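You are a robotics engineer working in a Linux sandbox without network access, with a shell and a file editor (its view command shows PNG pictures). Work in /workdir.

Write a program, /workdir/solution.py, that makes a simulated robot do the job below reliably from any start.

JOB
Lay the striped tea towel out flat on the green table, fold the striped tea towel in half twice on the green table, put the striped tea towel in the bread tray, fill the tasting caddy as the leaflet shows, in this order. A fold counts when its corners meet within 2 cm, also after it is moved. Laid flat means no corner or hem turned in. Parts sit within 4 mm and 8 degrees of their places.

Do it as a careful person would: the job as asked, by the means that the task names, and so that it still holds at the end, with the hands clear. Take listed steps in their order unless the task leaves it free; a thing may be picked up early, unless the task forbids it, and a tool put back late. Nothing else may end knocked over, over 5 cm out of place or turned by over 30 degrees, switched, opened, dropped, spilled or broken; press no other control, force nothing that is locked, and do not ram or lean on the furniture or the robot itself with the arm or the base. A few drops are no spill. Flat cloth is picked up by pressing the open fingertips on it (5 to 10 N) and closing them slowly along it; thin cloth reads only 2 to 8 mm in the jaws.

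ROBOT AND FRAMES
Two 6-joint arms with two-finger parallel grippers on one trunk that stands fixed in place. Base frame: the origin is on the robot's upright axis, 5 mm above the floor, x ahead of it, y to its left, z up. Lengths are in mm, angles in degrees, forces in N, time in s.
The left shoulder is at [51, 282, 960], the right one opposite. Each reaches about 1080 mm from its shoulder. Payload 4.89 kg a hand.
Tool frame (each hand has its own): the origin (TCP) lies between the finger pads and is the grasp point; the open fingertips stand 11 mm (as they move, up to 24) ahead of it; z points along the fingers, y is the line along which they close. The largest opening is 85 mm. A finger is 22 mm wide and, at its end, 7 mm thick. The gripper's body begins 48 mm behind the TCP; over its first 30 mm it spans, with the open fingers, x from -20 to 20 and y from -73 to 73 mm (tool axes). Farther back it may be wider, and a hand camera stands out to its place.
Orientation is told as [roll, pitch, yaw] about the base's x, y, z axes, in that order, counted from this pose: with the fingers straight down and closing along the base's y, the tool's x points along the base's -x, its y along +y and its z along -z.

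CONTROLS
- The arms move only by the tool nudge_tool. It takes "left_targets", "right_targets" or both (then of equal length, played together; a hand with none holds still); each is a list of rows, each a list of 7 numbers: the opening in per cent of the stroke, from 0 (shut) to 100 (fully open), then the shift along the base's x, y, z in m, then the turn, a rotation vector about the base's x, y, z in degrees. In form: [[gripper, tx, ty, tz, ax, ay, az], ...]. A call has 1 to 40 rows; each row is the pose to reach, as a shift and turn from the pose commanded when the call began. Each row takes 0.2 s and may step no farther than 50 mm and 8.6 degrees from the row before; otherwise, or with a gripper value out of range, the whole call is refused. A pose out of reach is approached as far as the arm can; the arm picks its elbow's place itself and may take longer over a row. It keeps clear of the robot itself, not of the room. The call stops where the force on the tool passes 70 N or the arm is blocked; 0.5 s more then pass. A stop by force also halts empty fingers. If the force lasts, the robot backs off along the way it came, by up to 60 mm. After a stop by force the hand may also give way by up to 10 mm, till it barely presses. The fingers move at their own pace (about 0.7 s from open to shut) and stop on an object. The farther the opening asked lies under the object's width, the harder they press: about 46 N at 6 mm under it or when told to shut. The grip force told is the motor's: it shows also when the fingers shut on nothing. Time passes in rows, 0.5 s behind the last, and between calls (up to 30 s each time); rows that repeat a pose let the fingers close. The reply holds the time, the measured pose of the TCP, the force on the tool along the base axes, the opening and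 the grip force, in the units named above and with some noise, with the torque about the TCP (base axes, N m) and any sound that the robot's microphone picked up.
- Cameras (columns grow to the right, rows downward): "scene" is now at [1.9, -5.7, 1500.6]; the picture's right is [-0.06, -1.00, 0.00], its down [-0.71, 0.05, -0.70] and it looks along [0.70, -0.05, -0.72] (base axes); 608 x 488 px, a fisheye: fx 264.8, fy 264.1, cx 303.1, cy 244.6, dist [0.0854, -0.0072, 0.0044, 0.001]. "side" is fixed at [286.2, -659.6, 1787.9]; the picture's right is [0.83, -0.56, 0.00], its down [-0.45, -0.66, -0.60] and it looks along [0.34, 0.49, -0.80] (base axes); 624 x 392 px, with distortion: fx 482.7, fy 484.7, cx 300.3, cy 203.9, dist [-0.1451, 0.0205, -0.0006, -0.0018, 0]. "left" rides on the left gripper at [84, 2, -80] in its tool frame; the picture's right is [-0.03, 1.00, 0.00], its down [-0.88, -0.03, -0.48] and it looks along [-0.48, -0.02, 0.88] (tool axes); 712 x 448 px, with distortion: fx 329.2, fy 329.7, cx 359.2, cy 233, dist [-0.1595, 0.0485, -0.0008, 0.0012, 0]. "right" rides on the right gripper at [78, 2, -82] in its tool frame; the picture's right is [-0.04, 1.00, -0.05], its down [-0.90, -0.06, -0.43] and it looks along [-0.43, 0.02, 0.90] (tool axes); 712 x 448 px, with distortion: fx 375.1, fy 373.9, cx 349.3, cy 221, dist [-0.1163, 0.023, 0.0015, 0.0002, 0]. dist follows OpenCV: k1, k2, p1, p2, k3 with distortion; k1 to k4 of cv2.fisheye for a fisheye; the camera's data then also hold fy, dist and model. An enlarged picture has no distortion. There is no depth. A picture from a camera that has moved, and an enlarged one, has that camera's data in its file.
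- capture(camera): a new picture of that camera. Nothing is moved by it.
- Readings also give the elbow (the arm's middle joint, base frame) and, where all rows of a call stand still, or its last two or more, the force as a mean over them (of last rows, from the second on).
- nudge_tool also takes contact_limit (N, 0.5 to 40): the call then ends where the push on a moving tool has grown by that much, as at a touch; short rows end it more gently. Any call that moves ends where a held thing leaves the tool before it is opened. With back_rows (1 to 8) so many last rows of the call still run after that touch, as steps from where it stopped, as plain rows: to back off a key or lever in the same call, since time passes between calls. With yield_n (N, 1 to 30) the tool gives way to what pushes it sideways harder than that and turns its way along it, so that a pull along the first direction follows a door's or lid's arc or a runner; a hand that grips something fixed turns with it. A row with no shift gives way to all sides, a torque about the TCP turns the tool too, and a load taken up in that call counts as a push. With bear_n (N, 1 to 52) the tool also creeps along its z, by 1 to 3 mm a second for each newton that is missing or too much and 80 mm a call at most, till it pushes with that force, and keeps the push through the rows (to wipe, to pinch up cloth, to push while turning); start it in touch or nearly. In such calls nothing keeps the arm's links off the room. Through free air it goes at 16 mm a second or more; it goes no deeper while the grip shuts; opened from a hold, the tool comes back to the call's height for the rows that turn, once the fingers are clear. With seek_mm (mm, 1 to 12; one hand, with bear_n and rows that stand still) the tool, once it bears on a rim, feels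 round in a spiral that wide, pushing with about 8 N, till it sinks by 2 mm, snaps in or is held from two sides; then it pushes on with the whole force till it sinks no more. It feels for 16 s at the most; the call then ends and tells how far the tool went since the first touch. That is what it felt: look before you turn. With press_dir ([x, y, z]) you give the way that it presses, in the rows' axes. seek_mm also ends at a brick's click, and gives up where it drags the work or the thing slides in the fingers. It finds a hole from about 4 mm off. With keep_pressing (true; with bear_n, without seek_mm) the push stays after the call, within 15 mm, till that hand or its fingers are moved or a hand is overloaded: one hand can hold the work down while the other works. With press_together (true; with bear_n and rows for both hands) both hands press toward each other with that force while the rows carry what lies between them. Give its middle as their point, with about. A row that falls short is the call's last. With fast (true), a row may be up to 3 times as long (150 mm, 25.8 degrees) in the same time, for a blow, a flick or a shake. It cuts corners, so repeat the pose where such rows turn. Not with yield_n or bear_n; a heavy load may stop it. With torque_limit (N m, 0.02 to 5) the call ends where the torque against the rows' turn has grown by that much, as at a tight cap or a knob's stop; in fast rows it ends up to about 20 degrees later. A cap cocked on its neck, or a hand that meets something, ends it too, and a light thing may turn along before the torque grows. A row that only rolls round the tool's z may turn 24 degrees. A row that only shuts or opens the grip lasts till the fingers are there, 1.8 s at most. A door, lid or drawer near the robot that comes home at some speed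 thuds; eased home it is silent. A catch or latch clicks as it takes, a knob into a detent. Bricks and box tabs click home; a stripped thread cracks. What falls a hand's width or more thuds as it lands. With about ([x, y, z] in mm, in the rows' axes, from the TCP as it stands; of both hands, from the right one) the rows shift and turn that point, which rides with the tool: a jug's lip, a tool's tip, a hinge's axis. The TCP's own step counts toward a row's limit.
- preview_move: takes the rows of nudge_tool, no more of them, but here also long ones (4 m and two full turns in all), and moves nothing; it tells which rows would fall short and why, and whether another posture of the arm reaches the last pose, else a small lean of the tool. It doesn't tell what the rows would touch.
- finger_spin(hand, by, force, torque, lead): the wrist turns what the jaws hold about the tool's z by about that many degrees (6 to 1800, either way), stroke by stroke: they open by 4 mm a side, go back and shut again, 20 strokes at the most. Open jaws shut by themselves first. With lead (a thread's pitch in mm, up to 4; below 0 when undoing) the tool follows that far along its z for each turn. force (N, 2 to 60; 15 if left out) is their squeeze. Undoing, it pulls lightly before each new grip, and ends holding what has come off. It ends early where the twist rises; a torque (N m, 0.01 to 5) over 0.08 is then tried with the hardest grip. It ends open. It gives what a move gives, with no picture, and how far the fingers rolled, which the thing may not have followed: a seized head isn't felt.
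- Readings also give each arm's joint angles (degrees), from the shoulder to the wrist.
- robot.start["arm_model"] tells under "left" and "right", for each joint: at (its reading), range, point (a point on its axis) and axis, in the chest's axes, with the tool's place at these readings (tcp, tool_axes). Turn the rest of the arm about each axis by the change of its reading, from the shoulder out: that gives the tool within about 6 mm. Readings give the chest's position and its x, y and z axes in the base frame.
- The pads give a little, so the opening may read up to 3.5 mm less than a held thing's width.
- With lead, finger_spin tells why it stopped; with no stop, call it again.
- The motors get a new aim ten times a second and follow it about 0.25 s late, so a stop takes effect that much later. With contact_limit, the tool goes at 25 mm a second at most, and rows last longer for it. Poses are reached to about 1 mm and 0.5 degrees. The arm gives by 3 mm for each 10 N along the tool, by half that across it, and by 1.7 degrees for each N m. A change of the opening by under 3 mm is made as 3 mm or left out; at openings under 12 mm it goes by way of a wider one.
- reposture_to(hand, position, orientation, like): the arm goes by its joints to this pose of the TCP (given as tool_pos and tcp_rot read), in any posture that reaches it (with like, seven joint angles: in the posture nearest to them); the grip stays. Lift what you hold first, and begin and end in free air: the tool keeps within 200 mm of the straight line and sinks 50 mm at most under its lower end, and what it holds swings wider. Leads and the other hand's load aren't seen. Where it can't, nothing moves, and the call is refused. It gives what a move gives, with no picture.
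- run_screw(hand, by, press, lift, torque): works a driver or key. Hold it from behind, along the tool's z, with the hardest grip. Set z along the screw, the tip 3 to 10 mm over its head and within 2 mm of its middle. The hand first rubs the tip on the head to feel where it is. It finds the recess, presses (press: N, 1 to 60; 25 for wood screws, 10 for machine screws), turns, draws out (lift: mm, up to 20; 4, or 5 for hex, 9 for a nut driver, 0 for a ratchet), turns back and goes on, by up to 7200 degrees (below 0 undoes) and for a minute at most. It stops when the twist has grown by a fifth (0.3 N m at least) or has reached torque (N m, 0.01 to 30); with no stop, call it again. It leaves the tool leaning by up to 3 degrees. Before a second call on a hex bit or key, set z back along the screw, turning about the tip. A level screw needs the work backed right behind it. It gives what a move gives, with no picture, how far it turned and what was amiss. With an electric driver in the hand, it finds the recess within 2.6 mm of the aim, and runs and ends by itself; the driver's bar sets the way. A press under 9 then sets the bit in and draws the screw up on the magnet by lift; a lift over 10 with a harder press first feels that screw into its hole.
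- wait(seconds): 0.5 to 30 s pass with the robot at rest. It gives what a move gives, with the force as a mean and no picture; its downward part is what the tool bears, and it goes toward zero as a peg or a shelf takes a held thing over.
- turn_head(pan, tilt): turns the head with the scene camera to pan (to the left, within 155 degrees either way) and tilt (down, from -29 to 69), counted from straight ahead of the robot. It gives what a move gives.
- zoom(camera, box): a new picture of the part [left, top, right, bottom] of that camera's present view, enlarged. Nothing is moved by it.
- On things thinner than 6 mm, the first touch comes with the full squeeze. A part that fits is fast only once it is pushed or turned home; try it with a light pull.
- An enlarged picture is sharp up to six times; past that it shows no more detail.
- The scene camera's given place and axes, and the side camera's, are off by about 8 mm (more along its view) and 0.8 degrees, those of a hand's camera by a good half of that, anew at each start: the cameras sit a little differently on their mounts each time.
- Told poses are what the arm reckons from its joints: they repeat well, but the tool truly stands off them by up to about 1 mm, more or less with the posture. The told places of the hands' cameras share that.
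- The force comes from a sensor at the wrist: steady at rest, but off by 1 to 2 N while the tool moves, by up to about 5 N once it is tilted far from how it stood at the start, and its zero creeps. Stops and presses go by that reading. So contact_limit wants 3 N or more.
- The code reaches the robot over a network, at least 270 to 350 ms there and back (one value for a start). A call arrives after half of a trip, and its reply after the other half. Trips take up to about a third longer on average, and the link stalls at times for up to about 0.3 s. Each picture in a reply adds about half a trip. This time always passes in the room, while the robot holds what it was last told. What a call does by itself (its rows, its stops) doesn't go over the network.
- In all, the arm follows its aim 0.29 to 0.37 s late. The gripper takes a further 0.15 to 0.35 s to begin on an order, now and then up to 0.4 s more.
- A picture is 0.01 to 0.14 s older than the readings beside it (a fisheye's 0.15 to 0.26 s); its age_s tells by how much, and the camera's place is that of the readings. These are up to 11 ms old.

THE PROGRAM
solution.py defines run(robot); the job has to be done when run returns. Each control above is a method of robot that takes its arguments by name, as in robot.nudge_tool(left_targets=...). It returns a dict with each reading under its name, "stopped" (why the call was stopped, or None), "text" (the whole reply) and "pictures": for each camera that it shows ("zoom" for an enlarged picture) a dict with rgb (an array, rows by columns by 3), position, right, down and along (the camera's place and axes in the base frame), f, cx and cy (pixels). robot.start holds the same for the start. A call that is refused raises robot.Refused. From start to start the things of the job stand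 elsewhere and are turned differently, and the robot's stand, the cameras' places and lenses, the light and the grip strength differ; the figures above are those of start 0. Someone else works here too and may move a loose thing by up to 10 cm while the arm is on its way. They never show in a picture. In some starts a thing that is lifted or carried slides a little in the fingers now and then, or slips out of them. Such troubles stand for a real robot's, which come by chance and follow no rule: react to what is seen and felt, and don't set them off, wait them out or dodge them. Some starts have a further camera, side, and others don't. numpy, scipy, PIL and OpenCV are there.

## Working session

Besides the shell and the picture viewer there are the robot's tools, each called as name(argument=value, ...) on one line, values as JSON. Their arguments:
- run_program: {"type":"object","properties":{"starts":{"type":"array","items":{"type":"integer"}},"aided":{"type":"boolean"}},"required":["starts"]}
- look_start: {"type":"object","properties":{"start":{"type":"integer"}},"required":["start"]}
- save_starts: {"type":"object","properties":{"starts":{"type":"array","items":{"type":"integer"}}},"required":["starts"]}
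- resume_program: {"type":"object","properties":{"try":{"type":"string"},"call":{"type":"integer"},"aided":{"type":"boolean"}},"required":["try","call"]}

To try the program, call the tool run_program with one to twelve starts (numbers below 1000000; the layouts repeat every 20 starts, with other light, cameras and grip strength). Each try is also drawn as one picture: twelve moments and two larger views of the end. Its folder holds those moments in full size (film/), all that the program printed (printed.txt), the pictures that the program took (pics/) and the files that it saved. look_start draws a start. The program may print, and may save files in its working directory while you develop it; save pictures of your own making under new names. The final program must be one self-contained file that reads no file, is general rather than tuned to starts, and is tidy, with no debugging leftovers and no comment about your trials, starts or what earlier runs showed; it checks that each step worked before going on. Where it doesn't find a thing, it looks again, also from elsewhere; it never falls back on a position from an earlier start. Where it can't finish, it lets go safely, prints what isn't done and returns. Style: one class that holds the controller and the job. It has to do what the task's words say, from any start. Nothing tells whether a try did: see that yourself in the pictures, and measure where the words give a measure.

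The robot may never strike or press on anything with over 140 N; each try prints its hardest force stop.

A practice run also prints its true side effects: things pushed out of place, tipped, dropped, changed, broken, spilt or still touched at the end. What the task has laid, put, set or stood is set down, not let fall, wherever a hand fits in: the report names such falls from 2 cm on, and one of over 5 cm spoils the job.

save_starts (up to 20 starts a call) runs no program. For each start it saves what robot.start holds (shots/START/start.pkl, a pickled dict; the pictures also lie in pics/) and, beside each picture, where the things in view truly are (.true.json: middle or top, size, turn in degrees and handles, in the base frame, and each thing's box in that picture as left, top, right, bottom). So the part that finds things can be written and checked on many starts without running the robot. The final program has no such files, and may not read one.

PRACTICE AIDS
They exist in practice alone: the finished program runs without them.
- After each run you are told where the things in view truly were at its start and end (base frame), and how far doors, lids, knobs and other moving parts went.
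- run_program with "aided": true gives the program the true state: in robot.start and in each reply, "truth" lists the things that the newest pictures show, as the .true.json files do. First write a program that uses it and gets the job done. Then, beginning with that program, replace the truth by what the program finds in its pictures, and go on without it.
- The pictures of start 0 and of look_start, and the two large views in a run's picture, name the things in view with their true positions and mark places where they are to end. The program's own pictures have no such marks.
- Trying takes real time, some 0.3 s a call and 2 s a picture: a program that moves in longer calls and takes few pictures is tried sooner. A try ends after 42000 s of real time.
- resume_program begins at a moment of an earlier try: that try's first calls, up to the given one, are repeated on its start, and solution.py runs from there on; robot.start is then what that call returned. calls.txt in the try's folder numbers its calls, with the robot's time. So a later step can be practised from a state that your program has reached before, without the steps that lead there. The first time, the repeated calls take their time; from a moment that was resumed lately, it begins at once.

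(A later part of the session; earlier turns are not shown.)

run_program(starts=[91,92,93,94,95,96,97,98,99,100,101,102])

```text
start 91: the program ran to its end; ended at 885 s after 333 calls; force stops 0; side effects: none; picture: runs/066_start91/film.png
truly, at the start (base frame, mm): striped tea towel middle [740.0, 143.0, 761.0], its own corners [[847.0, 173.0, 742.0], [702.0, 237.0, 740.0], [665.0, 146.0, 750.0], [774.0, 183.0, 768.0]], 18% lying open; green table top [859.0, 172.0, 739.0], turned -84.0 degrees; bread tray top [821.0, 489.0, 744.0], turned -81.0 degrees; strawberry jam jar middle [720.0, -10.0, 761.0], turned 158.0 degrees; spoon pot middle [836.0, 35.0, 763.0], turned 136.0 degrees; marmalade jar middle [730.0, -253.0, 761.0], turned 178.0 degrees; spoon pot middle [942.0, -155.0, 763.0], turned -166.0 degrees; blueberry jam jar middle [639.0, -179.0, 761.0], turned -148.0 degrees; spoon pot middle [952.0, -218.0, 763.0], turned -138.0 degrees; bread tray middle [821.0, 489.0, 754.0], turned -81.0 degrees; plain mini bagel middle [674.0, -335.0, 750.0], turned -132.0 degrees; cocoa mini bagel middle [758.0, -377.0, 750.0], turned -12.0 degrees; tasting caddy middle [840.0, -165.0, 750.0], turned -91.0 degrees; green tea mini bagel middle [698.0, -464.0, 750.0], turned 82.0 degrees; plain mini bagel middle [823.0, -454.0, 750.0], turned 171.0 degrees; folded yellow t-shirt middle [734.0, 739.0, 788.0]
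truly, at the end (base frame, mm): striped tea towel middle [819.0, 493.0, 748.0], its own corners [[709.0, 542.0, 745.0], [709.0, 538.0, 756.0], [712.0, 542.0, 748.0], [711.0, 538.0, 746.0]], 26% lying open; green table top [859.0, 172.0, 739.0], turned -84.0 degrees; bread tray top [821.0, 489.0, 744.0], turned -81.0 degrees; strawberry jam jar middle [814.0, -107.0, 773.0], turned 149.0 degrees; spoon pot middle [869.0, -222.0, 776.0], turned 119.0 degrees; marmalade jar middle [813.0, -165.0, 773.0], turned -147.0 degrees; spoon pot middle [870.0, -165.0, 776.0], turned -141.0 degrees; blueberry jam jar middle [813.0, -222.0, 773.0], turned -115.0 degrees; spoon pot middle [870.0, -108.0, 776.0], turned -90.0 degrees; green tea mini bagel middle [698.0, -464.0, 750.0], turned 82.0 degrees; collar middle [707.0, -587.0, 746.0], turned 157.0 degrees; plain mini bagel middle [674.0, -335.0, 750.0], turned -132.0 degrees; folded yellow t-shirt middle [734.0, 739.0, 788.0]; collar middle [715.0, -721.0, 746.0], turned 160.0 degrees; collar middle [772.0, -633.0, 746.0], turned -151.0 degrees

start 92: the program ran to its end; ended at 911 s after 358 calls; force stops 0; side effects: none; picture: runs/066_start92/film.png
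truly, at the start (base frame, mm): striped tea towel middle [774.0, 44.0, 761.0], its own corners [[884.0, 17.0, 740.0], [787.0, 8.0, 740.0], [627.0, 6.0, 740.0], [735.0, 89.0, 767.0]], 21% lying open; green table top [867.0, 81.0, 739.0], turned -88.0 degrees; bread tray top [785.0, 396.0, 745.0], turned -97.0 degrees; strawberry jam jar middle [948.0, -168.0, 762.0], turned 168.0 degrees; spoon pot middle [805.0, -65.0, 765.0], turned 164.0 degrees; marmalade jar middle [682.0, -178.0, 762.0], turned 175.0 degrees; spoon pot middle [657.0, -316.0, 765.0], turned -175.0 degrees; blueberry jam jar middle [720.0, -94.0, 762.0], turned -162.0 degrees; spoon pot middle [952.0, -334.0, 765.0], turned 161.0 degrees; bread tray middle [785.0, 396.0, 755.0], turned -97.0 degrees; plain mini bagel middle [675.0, -408.0, 751.0], turned -89.0 degrees; cocoa mini bagel middle [765.0, -437.0, 751.0], turned -75.0 degrees; green tea mini bagel middle [666.0, -534.0, 751.0], turned 48.0 degrees; tasting caddy middle [813.0, -253.0, 751.0], turned -92.0 degrees; folded yellow t-shirt middle [784.0, 655.0, 788.0]; folded yellow t-shirt middle [791.0, 654.0, 768.0]
truly, at the end (base frame, mm): striped tea towel middle [783.0, 399.0, 750.0], its own corners [[683.0, 468.0, 748.0], [683.0, 459.0, 747.0], [684.0, 461.0, 745.0], [686.0, 460.0, 751.0]], 24% lying open; green table top [867.0, 81.0, 739.0], turned -88.0 degrees; bread tray top [785.0, 396.0, 745.0], turned -97.0 degrees; strawberry jam jar middle [788.0, -193.0, 774.0], turned 169.0 degrees; spoon pot middle [843.0, -313.0, 777.0], turned 67.0 degrees; marmalade jar middle [786.0, -251.0, 774.0], turned -157.0 degrees; spoon pot middle [845.0, -252.0, 777.0], turned -102.0 degrees; blueberry jam jar middle [785.0, -309.0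, 774.0], turned -160.0 degrees; spoon pot middle [847.0, -195.0, 777.0], turned -128.0 degrees; green tea mini bagel middle [666.0, -534.0, 751.0], turned 48.0 degrees; plain mini bagel middle [675.0, -408.0, 751.0], turned -89.0 degrees; collar middle [649.0, -728.0, 747.0], turned -138.0 degrees; collar middle [716.0, -648.0, 747.0], turned 165.0 degrees; folded yellow t-shirt middle [784.0, 655.0, 788.0]; cocoa mini bagel middle [765.0, -437.0, 751.0], turned -75.0 degrees; plain mini bagel middle [789.0, -538.0, 751.0], turned -171.0 degrees

start 93: the program ran to its end; ended at 1137 s after 405 calls; force stops 0; side effects: none; picture: runs/066_start93/film.png
truly, at the start (base frame, mm): striped tea towel middle [786.0, 7.0, 769.0], its own corners [[880.0, -36.0, 749.0], [854.0, 19.0, 763.0], [639.0, -32.0, 749.0], [732.0, 43.0, 785.0]], 19% lying open; green table top [880.0, 29.0, 748.0], turned -91.0 degrees; bread tray top [806.0, 307.0, 753.0], turned -109.0 degrees; strawberry jam jar middle [671.0, -154.0, 769.0], turned 174.0 degrees; spoon pot middle [862.0, -173.0, 772.0], turned 146.0 degrees; marmalade jar middle [699.0, -250.0, 769.0], turned -173.0 degrees; spoon pot middle [938.0, -207.0, 772.0], turned -143.0 degrees; blueberry jam jar middle [638.0, -338.0, 769.0], turned 167.0 degrees; spoon pot middle [941.0, -350.0, 772.0], turned 153.0 degrees; tasting caddy middle [821.0, -314.0, 759.0], turned -80.0 degrees; plain mini bagel middle [632.0, -477.0, 760.0], turned -136.0 degrees; dowel middle [849.0, -500.0, 824.0], turned -172.0 degrees; cocoa mini bagel middle [722.0, -546.0, 760.0], turned -43.0 degrees; dowel middle [856.0, -548.0, 824.0], turned -172.0 degrees; green tea mini bagel middle [644.0, -569.0, 760.0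], turned 26.0 degrees; dowel rest middle [859.0, -546.0, 764.0], turned -82.0 degrees
truly, at the end (base frame, mm): striped tea towel middle [792.0, 317.0, 759.0], its own corners [[724.0, 409.0, 768.0], [713.0, 406.0, 754.0], [716.0, 412.0, 761.0], [719.0, 407.0, 767.0]], 26% lying open; green table top [880.0, 29.0, 748.0], turned -91.0 degrees; bread tray top [806.0, 307.0, 753.0], turned -109.0 degrees; strawberry jam jar middle [786.0, -264.0, 781.0], turned 162.0 degrees; spoon pot middle [840.0, -254.0, 783.0], turned -179.0 degrees; marmalade jar middle [797.0, -317.0, 781.0], turned -130.0 degrees; spoon pot middle [860.0, -362.0, 783.0], turned -172.0 degrees; blueberry jam jar middle [805.0, -373.0, 781.0], turned 43.0 degrees; spoon pot middle [850.0, -308.0, 783.0], turned 115.0 degrees; plain mini bagel middle [632.0, -477.0, 760.0], turned -136.0 degrees; green tea mini bagel middle [644.0, -569.0, 760.0], turned 26.0 degrees; cocoa mini bagel middle [722.0, -546.0, 760.0], turned -43.0 degrees; collar middle [631.0, -724.0, 756.0], turned 140.0 degrees; plain mini bagel middle [727.0, -627.0, 760.0], turned -180.0 degrees; dowel middle [849.0, -500.0, 824.0], turned -172.0 degrees; dowel middle [856.0, -548.0, 824.0], turned -172.0 degrees

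start 94: the program ran to its end; ended at 1097 s after 415 calls; force stops 0; side effects: none; picture: runs/066_start94/film.png
truly, at the start (base frame, mm): striped tea towel middle [766.0, 110.0, 756.0], its own corners [[878.0, 96.0, 737.0], [835.0, 136.0, 737.0], [641.0, 77.0, 737.0], [768.0, 145.0, 756.0]], 19% lying open; green table top [855.0, 155.0, 736.0], turned -83.0 degrees; bread tray top [812.0, 384.0, 741.0], turned -127.0 degrees; strawberry jam jar middle [954.0, -149.0, 757.0], turned -133.0 degrees; spoon pot middle [944.0, -220.0, 759.0], turned -154.0 degrees; marmalade jar middle [845.0, -36.0, 757.0], turned 179.0 degrees; spoon pot middle [649.0, -59.0, 759.0], turned -172.0 degrees; blueberry jam jar middle [682.0, -187.0, 757.0], turned -164.0 degrees; spoon pot middle [743.0, -180.0, 759.0], turned -176.0 degrees; plain mini bagel middle [673.0, -355.0, 747.0], turned -84.0 degrees; tasting caddy middle [845.0, -177.0, 747.0], turned -89.0 degrees; cocoa mini bagel middle [815.0, -379.0, 747.0], turned -8.0 degrees
truly, at the end (base frame, mm): striped tea towel middle [784.0, 397.0, 747.0], its own corners [[787.0, 516.0, 742.0], [773.0, 515.0, 751.0], [776.0, 514.0, 747.0], [780.0, 513.0, 744.0]], 25% lying open; green table top [855.0, 155.0, 736.0], turned -83.0 degrees; bread tray top [760.0, 420.0, 741.0], turned -149.0 degrees; strawberry jam jar middle [821.0, -125.0, 768.0], turned -128.0 degrees; spoon pot middle [873.0, -124.0, 770.0], turned -146.0 degrees; marmalade jar middle [821.0, -177.0, 768.0], turned -159.0 degrees; spoon pot middle [875.0, -229.0, 770.0], turned 102.0 degrees; blueberry jam jar middle [823.0, -230.0, 768.0], turned -130.0 degrees; spoon pot middle [874.0, -175.0, 770.0], turned -128.0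 degrees; green tea mini bagel middle [710.0, -495.0, 747.0], turned 22.0 degrees; plain mini bagel middle [673.0, -355.0, 747.0], turned -84.0 degrees; folded yellow t-shirt middle [723.0, 720.0, 785.0]; collar middle [747.0, -587.0, 744.0], turned -162.0 degrees; folded yellow t-shirt middle [729.0, 720.0, 765.0]; collar middle [728.0, -690.0, 744.0], turned 171.0 degrees; bread tray middle [760.0, 420.0, 752.0], turned -149.0 degrees

start 95: the program ran to its end; ended at 1065 s after 409 calls; force stops 0; side effects: none; picture: runs/066_start95/film.png
truly, at the start (base frame, mm): striped tea towel middle [772.0, -7.0, 764.0], its own corners [[893.0, -10.0, 746.0], [808.0, 34.0, 746.0], [624.0, -47.0, 746.0], [756.0, 28.0, 794.0]], 20% lying open; green table top [872.0, -2.0, 745.0], turned -95.0 degrees; bread tray top [780.0, 226.0, 750.0], turned -98.0 degrees; strawberry jam jar middle [909.0, -389.0, 765.0], turned 171.0 degrees; spoon pot middle [613.0, -152.0, 767.0], turned 173.0 degrees; marmalade jar middle [774.0, -129.0, 765.0], turned -171.0 degrees; spoon pot middle [914.0, -280.0, 767.0], turned 154.0 degrees; blueberry jam jar middle [597.0, -292.0, 765.0], turned 172.0 degrees; spoon pot middle [682.0, -280.0, 767.0], turned 176.0 degrees; plain mini bagel middle [588.0, -493.0, 755.0], turned -148.0 degrees; cocoa mini bagel middle [689.0, -495.0, 755.0], turned -101.0 degrees; bread tray middle [780.0, 226.0, 760.0], turned -98.0 degrees; green tea mini bagel middle [588.0, -594.0, 755.0], turned 83.0 degrees; plain mini bagel middle [727.0, -571.0, 755.0], turned -137.0 degrees; tasting caddy middle [787.0, -326.0, 755.0], turned -108.0 degrees; collar middle [586.0, -675.0, 753.0], turned -142.0 degrees
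truly, at the end (base frame, mm): striped tea towel middle [776.0, 255.0, 755.0], its own corners [[687.0, 325.0, 751.0], [678.0, 316.0, 759.0], [683.0, 327.0, 755.0], [682.0, 326.0, 753.0]], 24% lying open; green table top [872.0, -2.0, 745.0], turned -95.0 degrees; bread tray top [781.0, 240.0, 750.0], turned -98.0 degrees; strawberry jam jar middle [780.0, -269.0, 776.0], turned -129.0 degrees; spoon pot middle [797.0, -386.0, 779.0], turned 79.0 degrees; marmalade jar middle [765.0, -319.0, 776.0], turned 155.0 degrees; spoon pot middle [831.0, -286.0, 779.0], turned 155.0 degrees; blueberry jam jar middle [747.0, -369.0, 776.0], turned -167.0 degrees; spoon pot middle [815.0, -335.0, 779.0], turned -150.0 degrees; plain mini bagel middle [588.0, -493.0, 755.0], turned -148.0 degrees; green tea mini bagel middle [588.0, -594.0, 755.0], turned 83.0 degrees; collar middle [586.0, -675.0, 753.0], turned -142.0 degrees; cocoa mini bagel middle [689.0, -495.0, 755.0], turned -101.0 degrees; plain mini bagel middle [727.0, -571.0, 755.0], turned -137.0 degrees; dowel middle [839.0, -640.0, 824.0], turned 148.0 degrees; collar middle [562.0, -835.0, 753.0], turned 169.0 degrees

start 96: the program ran to its end; ended at 1085 s after 382 calls; force stops 0; side effects: none; picture: runs/066_start96/film.png
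truly, at the start (base frame, mm): striped tea towel middle [726.0, 75.0, 753.0], its own corners [[863.0, 91.0, 733.0], [743.0, 96.0, 732.0], [710.0, 29.0, 732.0], [719.0, 108.0, 771.0]], 20% lying open; green table top [864.0, 100.0, 731.0], turned -86.0 degrees; bread tray top [801.0, 326.0, 736.0], turned -76.0 degrees; strawberry jam jar middle [662.0, -114.0, 752.0], turned -144.0 degrees; spoon pot middle [860.0, -21.0, 755.0], turned -166.0 degrees; marmalade jar middle [724.0, -147.0, 752.0], turned -175.0 degrees; spoon pot middle [974.0, -150.0, 755.0], turned -180.0 degrees; blueberry jam jar middle [737.0, -216.0, 752.0], turned 176.0 degrees; spoon pot middle [950.0, -234.0, 755.0], turned -175.0 degrees; plain mini bagel middle [643.0, -392.0, 743.0], turned -151.0 degrees; tasting caddy middle [833.0, -238.0, 742.0], turned -96.0 degrees; cocoa mini bagel middle [791.0, -420.0, 743.0], turned -81.0 degrees; bread tray middle [801.0, 326.0, 747.0], turned -76.0 degrees; green tea mini bagel middle [680.0, -525.0, 743.0], turned 54.0 degrees
truly, at the end (base frame, mm): striped tea towel middle [795.0, 345.0, 742.0], its own corners [[678.0, 377.0, 751.0], [692.0, 376.0, 743.0], [682.0, 391.0, 742.0], [682.0, 376.0, 748.0]], 26% lying open; green table top [864.0, 100.0, 731.0], turned -86.0 degrees; bread tray top [798.0, 341.0, 736.0], turned -76.0 degrees; strawberry jam jar middle [814.0, -182.0, 764.0], turned -133.0 degrees; spoon pot middle [857.0, -295.0, 766.0], turned 106.0 degrees; marmalade jar middle [809.0, -236.0, 764.0], turned 157.0 degrees; spoon pot middle [862.0, -242.0, 766.0], turned -123.0 degrees; blueberry jam jar middle [803.0, -290.0, 764.0], turned -151.0 degrees; spoon pot middle [867.0, -187.0, 766.0], turned -170.0 degrees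; green tea mini bagel middle [680.0, -525.0, 743.0], turned 54.0 degrees; plain mini bagel middle [643.0, -392.0, 743.0], turned -151.0 degrees; folded yellow t-shirt middle [723.0, 690.0, 780.0]; folded yellow t-shirt middle [729.0, 687.0, 760.0]; collar middle [718.0, -663.0, 739.0], turned -167.0 degrees; collar middle [670.0, -742.0, 739.0], turned -157.0 degrees; folded yellow t-shirt middle [725.0, 694.0, 741.0]

start 97: the program ran to its end; ended at 900 s after 347 calls; force stops 0; side effects: none; picture: runs/066_start97/film.png
truly, at the start (base frame, mm): striped tea towel middle [819.0, -79.0, 761.0], its own corners [[928.0, -133.0, 742.0], [878.0, -109.0, 742.0], [660.0, -79.0, 742.0], [805.0, -26.0, 756.0]], 22% lying open; bread tray top [832.0, 249.0, 746.0], turned -67.0 degrees; strawberry jam jar middle [900.0, -428.0, 764.0], turned 166.0 degrees; spoon pot middle [626.0, -406.0, 767.0], turned -170.0 degrees; marmalade jar middle [653.0, -235.0, 764.0], turned 158.0 degrees; spoon pot middle [910.0, -354.0, 767.0], turned -163.0 degrees; blueberry jam jar middle [631.0, -322.0, 764.0], turned 178.0 degrees; spoon pot middle [888.0, -222.0, 767.0], turned -178.0 degrees; plain mini bagel middle [615.0, -516.0, 753.0], turned -126.0 degrees; bread tray middle [832.0, 249.0, 756.0], turned -67.0 degrees; tasting caddy middle [793.0, -367.0, 753.0], turned -94.0 degrees; cocoa mini bagel middle [722.0, -559.0, 753.0], turned -83.0 degrees; dowel middle [788.0, -630.0, 821.0], turned 126.0 degrees; dowel middle [828.0, -605.0, 821.0], turned 126.0 degrees; green tea mini bagel middle [587.0, -643.0, 753.0], turned 8.0 degrees; dowel middle [868.0, -577.0, 821.0], turned 126.0 degrees
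truly, at the end (base frame, mm): striped tea towel middle [817.0, 244.0, 753.0], its own corners [[699.0, 267.0, 768.0], [703.0, 270.0, 755.0], [705.0, 274.0, 756.0], [701.0, 269.0, 763.0]], 26% lying open; green table top [882.0, -52.0, 741.0], turned -96.0 degrees; bread tray top [832.0, 249.0, 746.0], turned -67.0 degrees; strawberry jam jar middle [769.0, -305.0, 777.0], turned 176.0 degrees; spoon pot middle [821.0, -430.0, 780.0], turned 138.0 degrees; marmalade jar middle [765.0, -366.0, 777.0], turned -174.0 degrees; spoon pot middle [830.0, -309.0, 780.0], turned -160.0 degrees; blueberry jam jar middle [761.0, -426.0, 777.0], turned 127.0 degrees; spoon pot middle [826.0, -369.0, 780.0], turned 123.0 degrees; plain mini bagel middle [615.0, -516.0, 753.0], turned -126.0 degrees; green tea mini bagel middle [587.0, -643.0, 753.0], turned 8.0 degrees; collar middle [571.0, -736.0, 749.0], turned 151.0 degrees; plain mini bagel middle [685.0, -642.0, 753.0], turned 152.0 degrees; cocoa mini bagel middle [722.0, -559.0, 753.0], turned -83.0 degrees; dowel middle [788.0, -630.0, 821.0], turned 126.0 degrees; dowel middle [828.0, -605.0, 821.0], turned 126.0 degrees

start 98: the program ran to its end; ended at 1313 s after 494 calls; force stops 0; side effects: none; picture: runs/066_start98/film.png
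truly, at the start (base frame, mm): striped tea towel middle [777.0, 68.0, 767.0], its own corners [[897.0, 78.0, 748.0], [808.0, 113.0, 748.0], [634.0, 13.0, 748.0], [756.0, 102.0, 796.0]], 20% lying open; green table top [875.0, 84.0, 747.0], turned -89.0 degrees; bread tray top [832.0, 305.0, 752.0], turned -40.0 degrees; strawberry jam jar middle [769.0, -78.0, 770.0], turned -179.0 degrees; spoon pot middle [978.0, -132.0, 773.0], turned -140.0 degrees; marmalade jar middle [649.0, -251.0, 770.0], turned 150.0 degrees; spoon pot middle [934.0, -218.0, 773.0], turned -142.0 degrees; blueberry jam jar middle [634.0, -329.0, 770.0], turned -149.0 degrees; spoon pot middle [1053.0, -334.0, 773.0], turned -164.0 degrees; plain mini bagel middle [635.0, -407.0, 758.0], turned -106.0 degrees; tasting caddy middle [829.0, -254.0, 759.0], turned -59.0 degrees; bread tray middle [832.0, 305.0, 762.0], turned -40.0 degrees; cocoa mini bagel middle [745.0, -471.0, 758.0], turned -27.0 degrees
truly, at the end (base frame, mm): striped tea towel middle [823.0, 329.0, 758.0], its own corners [[709.0, 301.0, 755.0], [711.0, 292.0, 772.0], [703.0, 296.0, 759.0], [712.0, 299.0, 757.0]], 26% lying open; green table top [875.0, 84.0, 747.0], turned -89.0 degrees; bread tray top [829.0, 338.0, 752.0], turned -39.0 degrees; strawberry jam jar middle [775.0, -218.0, 783.0], turned 162.0 degrees; spoon pot middle [857.0, -238.0, 786.0], turned -166.0 degrees; marmalade jar middle [806.0, -268.0, 783.0], turned 121.0 degrees; spoon pot middle [827.0, -188.0, 786.0], turned -139.0 degrees; blueberry jam jar middle [836.0, -320.0, 783.0], turned 179.0 degrees; spoon pot middle [888.0, -291.0, 786.0], turned 155.0 degrees; green tea mini bagel middle [656.0, -543.0, 758.0], turned 2.0 degrees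; plain mini bagel middle [635.0, -407.0, 758.0], turned -106.0 degrees; collar middle [689.0, -616.0, 755.0], turned 142.0 degrees; cocoa mini bagel middle [745.0, -471.0, 758.0], turned -27.0 degrees; folded yellow t-shirt middle [800.0, 659.0, 796.0]; collar middle [668.0, -776.0, 755.0], turned -119.0 degrees

start 99: the program ran to its end; ended at 3540 s after 1242 calls; force stops 0; side effects: none; picture: runs/066_start99/film.png
truly, at the start (base frame, mm): striped tea towel middle [780.0, 21.0, 757.0], its own corners [[863.0, 33.0, 755.0], [838.0, 64.0, 759.0], [640.0, -31.0, 735.0], [763.0, 54.0, 753.0]], 18% lying open; green table top [881.0, 33.0, 734.0], turned -90.0 degrees; bread tray top [883.0, 256.0, 740.0], turned -110.0 degrees; strawberry jam jar middle [925.0, -302.0, 755.0], turned 150.0 degrees; spoon pot middle [652.0, -252.0, 757.0], turned -173.0 degrees; marmalade jar middle [918.0, -116.0, 755.0], turned -145.0 degrees; spoon pot middle [677.0, -339.0, 757.0], turned -153.0 degrees; blueberry jam jar middle [960.0, -225.0, 755.0], turned 166.0 degrees; spoon pot middle [769.0, -141.0, 757.0], turned 175.0 degrees; bread tray middle [883.0, 256.0, 750.0], turned -110.0 degrees; plain mini bagel middle [693.0, -472.0, 746.0], turned -113.0 degrees; tasting caddy middle [823.0, -301.0, 745.0], turned -108.0 degrees
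truly, at the end (base frame, mm): striped tea towel middle [903.0, 284.0, 750.0], its own corners [[825.0, 380.0, 741.0], [795.0, 377.0, 743.0], [799.0, 378.0, 741.0], [981.0, 241.0, 776.0]], 24% lying open; green table top [881.0, 33.0, 734.0], turned -90.0 degrees; bread tray top [887.0, 287.0, 740.0], turned -111.0 degrees; strawberry jam jar middle [817.0, -242.0, 767.0], turned -175.0 degrees; spoon pot middle [851.0, -310.0, 769.0], turned -141.0 degrees; marmalade jar middle [801.0, -293.0, 767.0], turned -124.0 degrees; spoon pot middle [868.0, -260.0, 769.0], turned -149.0 degrees; blueberry jam jar middle [784.0, -344.0, 767.0], turned -160.0 degrees; spoon pot middle [834.0, -361.0, 769.0], turned 88.0 degrees; green tea mini bagel middle [648.0, -575.0, 746.0], turned 54.0 degrees; plain mini bagel middle [693.0, -472.0, 746.0], turned -113.0 degrees; collar middle [677.0, -692.0, 742.0], turned 156.0 degrees; cocoa mini bagel middle [772.0, -503.0, 746.0], turned -28.0 degrees; collar middle [639.0, -791.0, 742.0], turned 158.0 degrees

start 100: the program ran to its end; ended at 948 s after 381 calls; force stops 0; side effects: none; picture: runs/066_start100/film.png
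truly, at the start (base frame, mm): striped tea towel middle [772.0, 56.0, 761.0], its own corners [[882.0, 35.0, 736.0], [822.0, 92.0, 739.0], [730.0, -36.0, 736.0], [674.0, 41.0, 758.0]], 15% lying open; green table top [872.0, 38.0, 735.0], turned -92.0 degrees; bread tray top [768.0, 340.0, 740.0], turned -126.0 degrees; strawberry jam jar middle [692.0, -264.0, 757.0], turned -157.0 degrees; spoon pot middle [850.0, -169.0, 759.0], turned 168.0 degrees; marmalade jar middle [652.0, -214.0, 757.0], turned -177.0 degrees; spoon pot middle [916.0, -262.0, 759.0], turned -167.0 degrees; blueberry jam jar middle [685.0, -122.0, 757.0], turned -146.0 degrees; spoon pot middle [934.0, -337.0, 759.0], turned -165.0 degrees; plain mini bagel middle [601.0, -485.0, 747.0], turned -170.0 degrees; tasting caddy middle [806.0, -296.0, 746.0], turned -93.0 degrees; cocoa mini bagel middle [725.0, -485.0, 747.0], turned -84.0 degrees; green tea mini bagel middle [638.0, -569.0, 747.0], turned 57.0 degrees; bread tray middle [768.0, 340.0, 750.0], turned -126.0 degrees; plain mini bagel middle [761.0, -569.0, 747.0], turned -140.0 degrees
truly, at the end (base frame, mm): striped tea towel middle [762.0, 353.0, 745.0], its own corners [[720.0, 467.0, 746.0], [719.0, 452.0, 751.0], [717.0, 464.0, 754.0], [720.0, 466.0, 741.0]], 26% lying open; green table top [872.0, 38.0, 735.0], turned -92.0 degrees; bread tray top [768.0, 340.0, 740.0], turned -126.0 degrees; strawberry jam jar middle [782.0, -239.0, 769.0], turned -95.0 degrees; spoon pot middle [834.0, -354.0, 771.0], turned 100.0 degrees; marmalade jar middle [781.0, -294.0, 769.0], turned -147.0 degrees; spoon pot middle [840.0, -242.0, 771.0], turned -165.0 degrees; blueberry jam jar middle [779.0, -352.0, 769.0], turned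 153.0 degrees; spoon pot middle [837.0, -297.0, 771.0], turned -109.0 degrees; plain mini bagel middle [601.0, -485.0, 747.0], turned -170.0 degrees; green tea mini bagel middle [638.0, -569.0, 747.0], turned 57.0 degrees; collar middle [632.0, -658.0, 742.0], turned -168.0 degrees; cocoa mini bagel middle [725.0, -485.0, 747.0], turned -84.0 degrees; plain mini bagel middle [761.0, -569.0, 747.0], turned -140.0 degrees; collar middle [589.0, -791.0, 742.0], turned 173.0 degrees

start 101: the program ran to its end; ended at 792 s after 303 calls; force stops 0; side effects: none; picture: runs/066_start101/film.png
truly, at the start (base frame, mm): striped tea towel middle [795.0, 90.0, 754.0], its own corners [[873.0, 68.0, 739.0], [786.0, 148.0, 736.0], [741.0, 138.0, 740.0], [785.0, 108.0, 785.0]], 18% lying open; green table top [870.0, 93.0, 735.0], turned -88.0 degrees; bread tray top [904.0, 388.0, 740.0], turned -111.0 degrees; strawberry jam jar middle [646.0, -91.0, 755.0], turned -153.0 degrees; spoon pot middle [935.0, -60.0, 758.0], turned 148.0 degrees; marmalade jar middle [681.0, -211.0, 755.0], turned 159.0 degrees; spoon pot middle [939.0, -230.0, 758.0], turned 178.0 degrees; blueberry jam jar middle [683.0, -288.0, 755.0], turned -174.0 degrees; spoon pot middle [994.0, -288.0, 758.0], turned 165.0 degrees; plain mini bagel middle [660.0, -405.0, 747.0], turned -115.0 degrees; tasting caddy middle [818.0, -245.0, 745.0], turned -103.0 degrees; cocoa mini bagel middle [780.0, -438.0, 747.0], turned -95.0 degrees; dowel middle [911.0, -429.0, 810.0], turned 169.0 degrees; green tea mini bagel middle [657.0, -533.0, 747.0], turned 46.0 degrees; dowel middle [896.0, -478.0, 810.0], turned 169.0 degrees; dowel middle [889.0, -519.0, 810.0], turned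 170.0 degrees
truly, at the end (base frame, mm): striped tea towel middle [900.0, 399.0, 745.0], its own corners [[825.0, 494.0, 746.0], [814.0, 482.0, 751.0], [821.0, 487.0, 745.0], [819.0, 485.0, 744.0]], 26% lying open; green table top [870.0, 93.0, 735.0], turned -88.0 degrees; bread tray top [904.0, 388.0, 740.0], turned -111.0 degrees; strawberry jam jar middle [806.0, -189.0, 767.0], turned -145.0 degrees; spoon pot middle [834.0, -303.0, 769.0], turned 64.0 degrees; marmalade jar middle [795.0, -240.0, 767.0], turned -156.0 degrees; spoon pot middle [858.0, -200.0, 769.0], turned -178.0 degrees; blueberry jam jar middle [782.0, -292.0, 767.0], turned -145.0 degrees; spoon pot middle [847.0, -251.0, 769.0], turned -160.0 degrees; green tea mini bagel middle [657.0, -533.0, 747.0], turned 46.0 degrees; plain mini bagel middle [660.0, -405.0, 747.0], turned -115.0 degrees; collar middle [709.0, -609.0, 743.0], turned -170.0 degrees; folded yellow t-shirt middle [791.0, 668.0, 784.0]; plain mini bagel middle [785.0, -572.0, 747.0], turned 173.0 degrees

start 102: the program ran to its end; ended at 1122 s after 405 calls; force stops 0; side effects: none; picture: runs/066_start102/film.png
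truly, at the start (base frame, mm): striped tea towel middle [704.0, -16.0, 761.0], its own corners [[753.0, 19.0, 742.0], [677.0, 84.0, 742.0], [643.0, 11.0, 742.0], [705.0, -3.0, 809.0]], 19% lying open; green table top [873.0, 50.0, 741.0], turned -91.0 degrees; bread tray top [782.0, 296.0, 746.0], turned -103.0 degrees; strawberry jam jar middle [932.0, -339.0, 764.0], turned -142.0 degrees; spoon pot middle [942.0, -197.0, 766.0], turned 162.0 degrees; marmalade jar middle [613.0, -328.0, 764.0], turned 167.0 degrees; spoon pot middle [966.0, -277.0, 766.0], turned -150.0 degrees; blueberry jam jar middle [671.0, -250.0, 764.0], turned 163.0 degrees; spoon pot middle [670.0, -163.0, 766.0], turned -174.0 degrees; plain mini bagel middle [652.0, -421.0, 753.0], turned -91.0 degrees; tasting caddy middle [818.0, -279.0, 753.0], turned -91.0 degrees; cocoa mini bagel middle [767.0, -478.0, 753.0], turned -67.0 degrees; green tea mini bagel middle [635.0, -556.0, 753.0], turned 26.0 degrees; dowel middle [898.0, -483.0, 816.0], turned 175.0 degrees; plain mini bagel middle [735.0, -584.0, 753.0], turned -155.0 degrees; dowel middle [894.0, -528.0, 816.0], turned 175.0 degrees
truly, at the end (base frame, mm): striped tea towel middle [776.0, 304.0, 752.0], its own corners [[699.0, 393.0, 755.0], [695.0, 389.0, 758.0], [692.0, 392.0, 764.0], [697.0, 392.0, 753.0]], 26% lying open; green table top [873.0, 50.0, 741.0], turned -91.0 degrees; bread tray top [782.0, 296.0, 746.0], turned -103.0 degrees; strawberry jam jar middle [792.0, -219.0, 777.0], turned -109.0 degrees; spoon pot middle [849.0, -338.0, 779.0], turned 143.0 degrees; marmalade jar middle [791.0, -278.0, 777.0], turned -152.0 degrees; spoon pot middle [851.0, -220.0, 779.0], turned -155.0 degrees; blueberry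 jam jar middle [789.0, -338.0, 777.0], turned -167.0 degrees; spoon pot middle [850.0, -279.0, 779.0], turned -137.0 degrees; green tea mini bagel middle [635.0, -556.0, 753.0], turned 26.0 degrees; collar middle [640.0, -644.0, 748.0], turned 142.0 degrees; plain mini bagel middle [652.0, -421.0, 753.0], turned -91.0 degrees; plain mini bagel middle [735.0, -584.0, 753.0], turned -155.0 degrees; collar middle [623.0, -763.0, 748.0], turned -140.0 degrees; cocoa mini bagel middle [767.0, -478.0, 753.0], turned -67.0 degrees
```

```bash
cd /workdir && for d in runs/066_start*; do echo "== $d"; cat $d/printed.txt | head -20; done; ls runs/066_start99; ls runs/066_start99/pics | wc -l
```

```text
== runs/066_start100
== runs/066_start101
== runs/066_start102
== runs/066_start91
== runs/066_start92
== runs/066_start93
== runs/066_start94
== runs/066_start95
== runs/066_start96
== runs/066_start97
== runs/066_start98
== runs/066_start99
calls.txt
film
film.png
pics
printed.txt
solution.py
456
```

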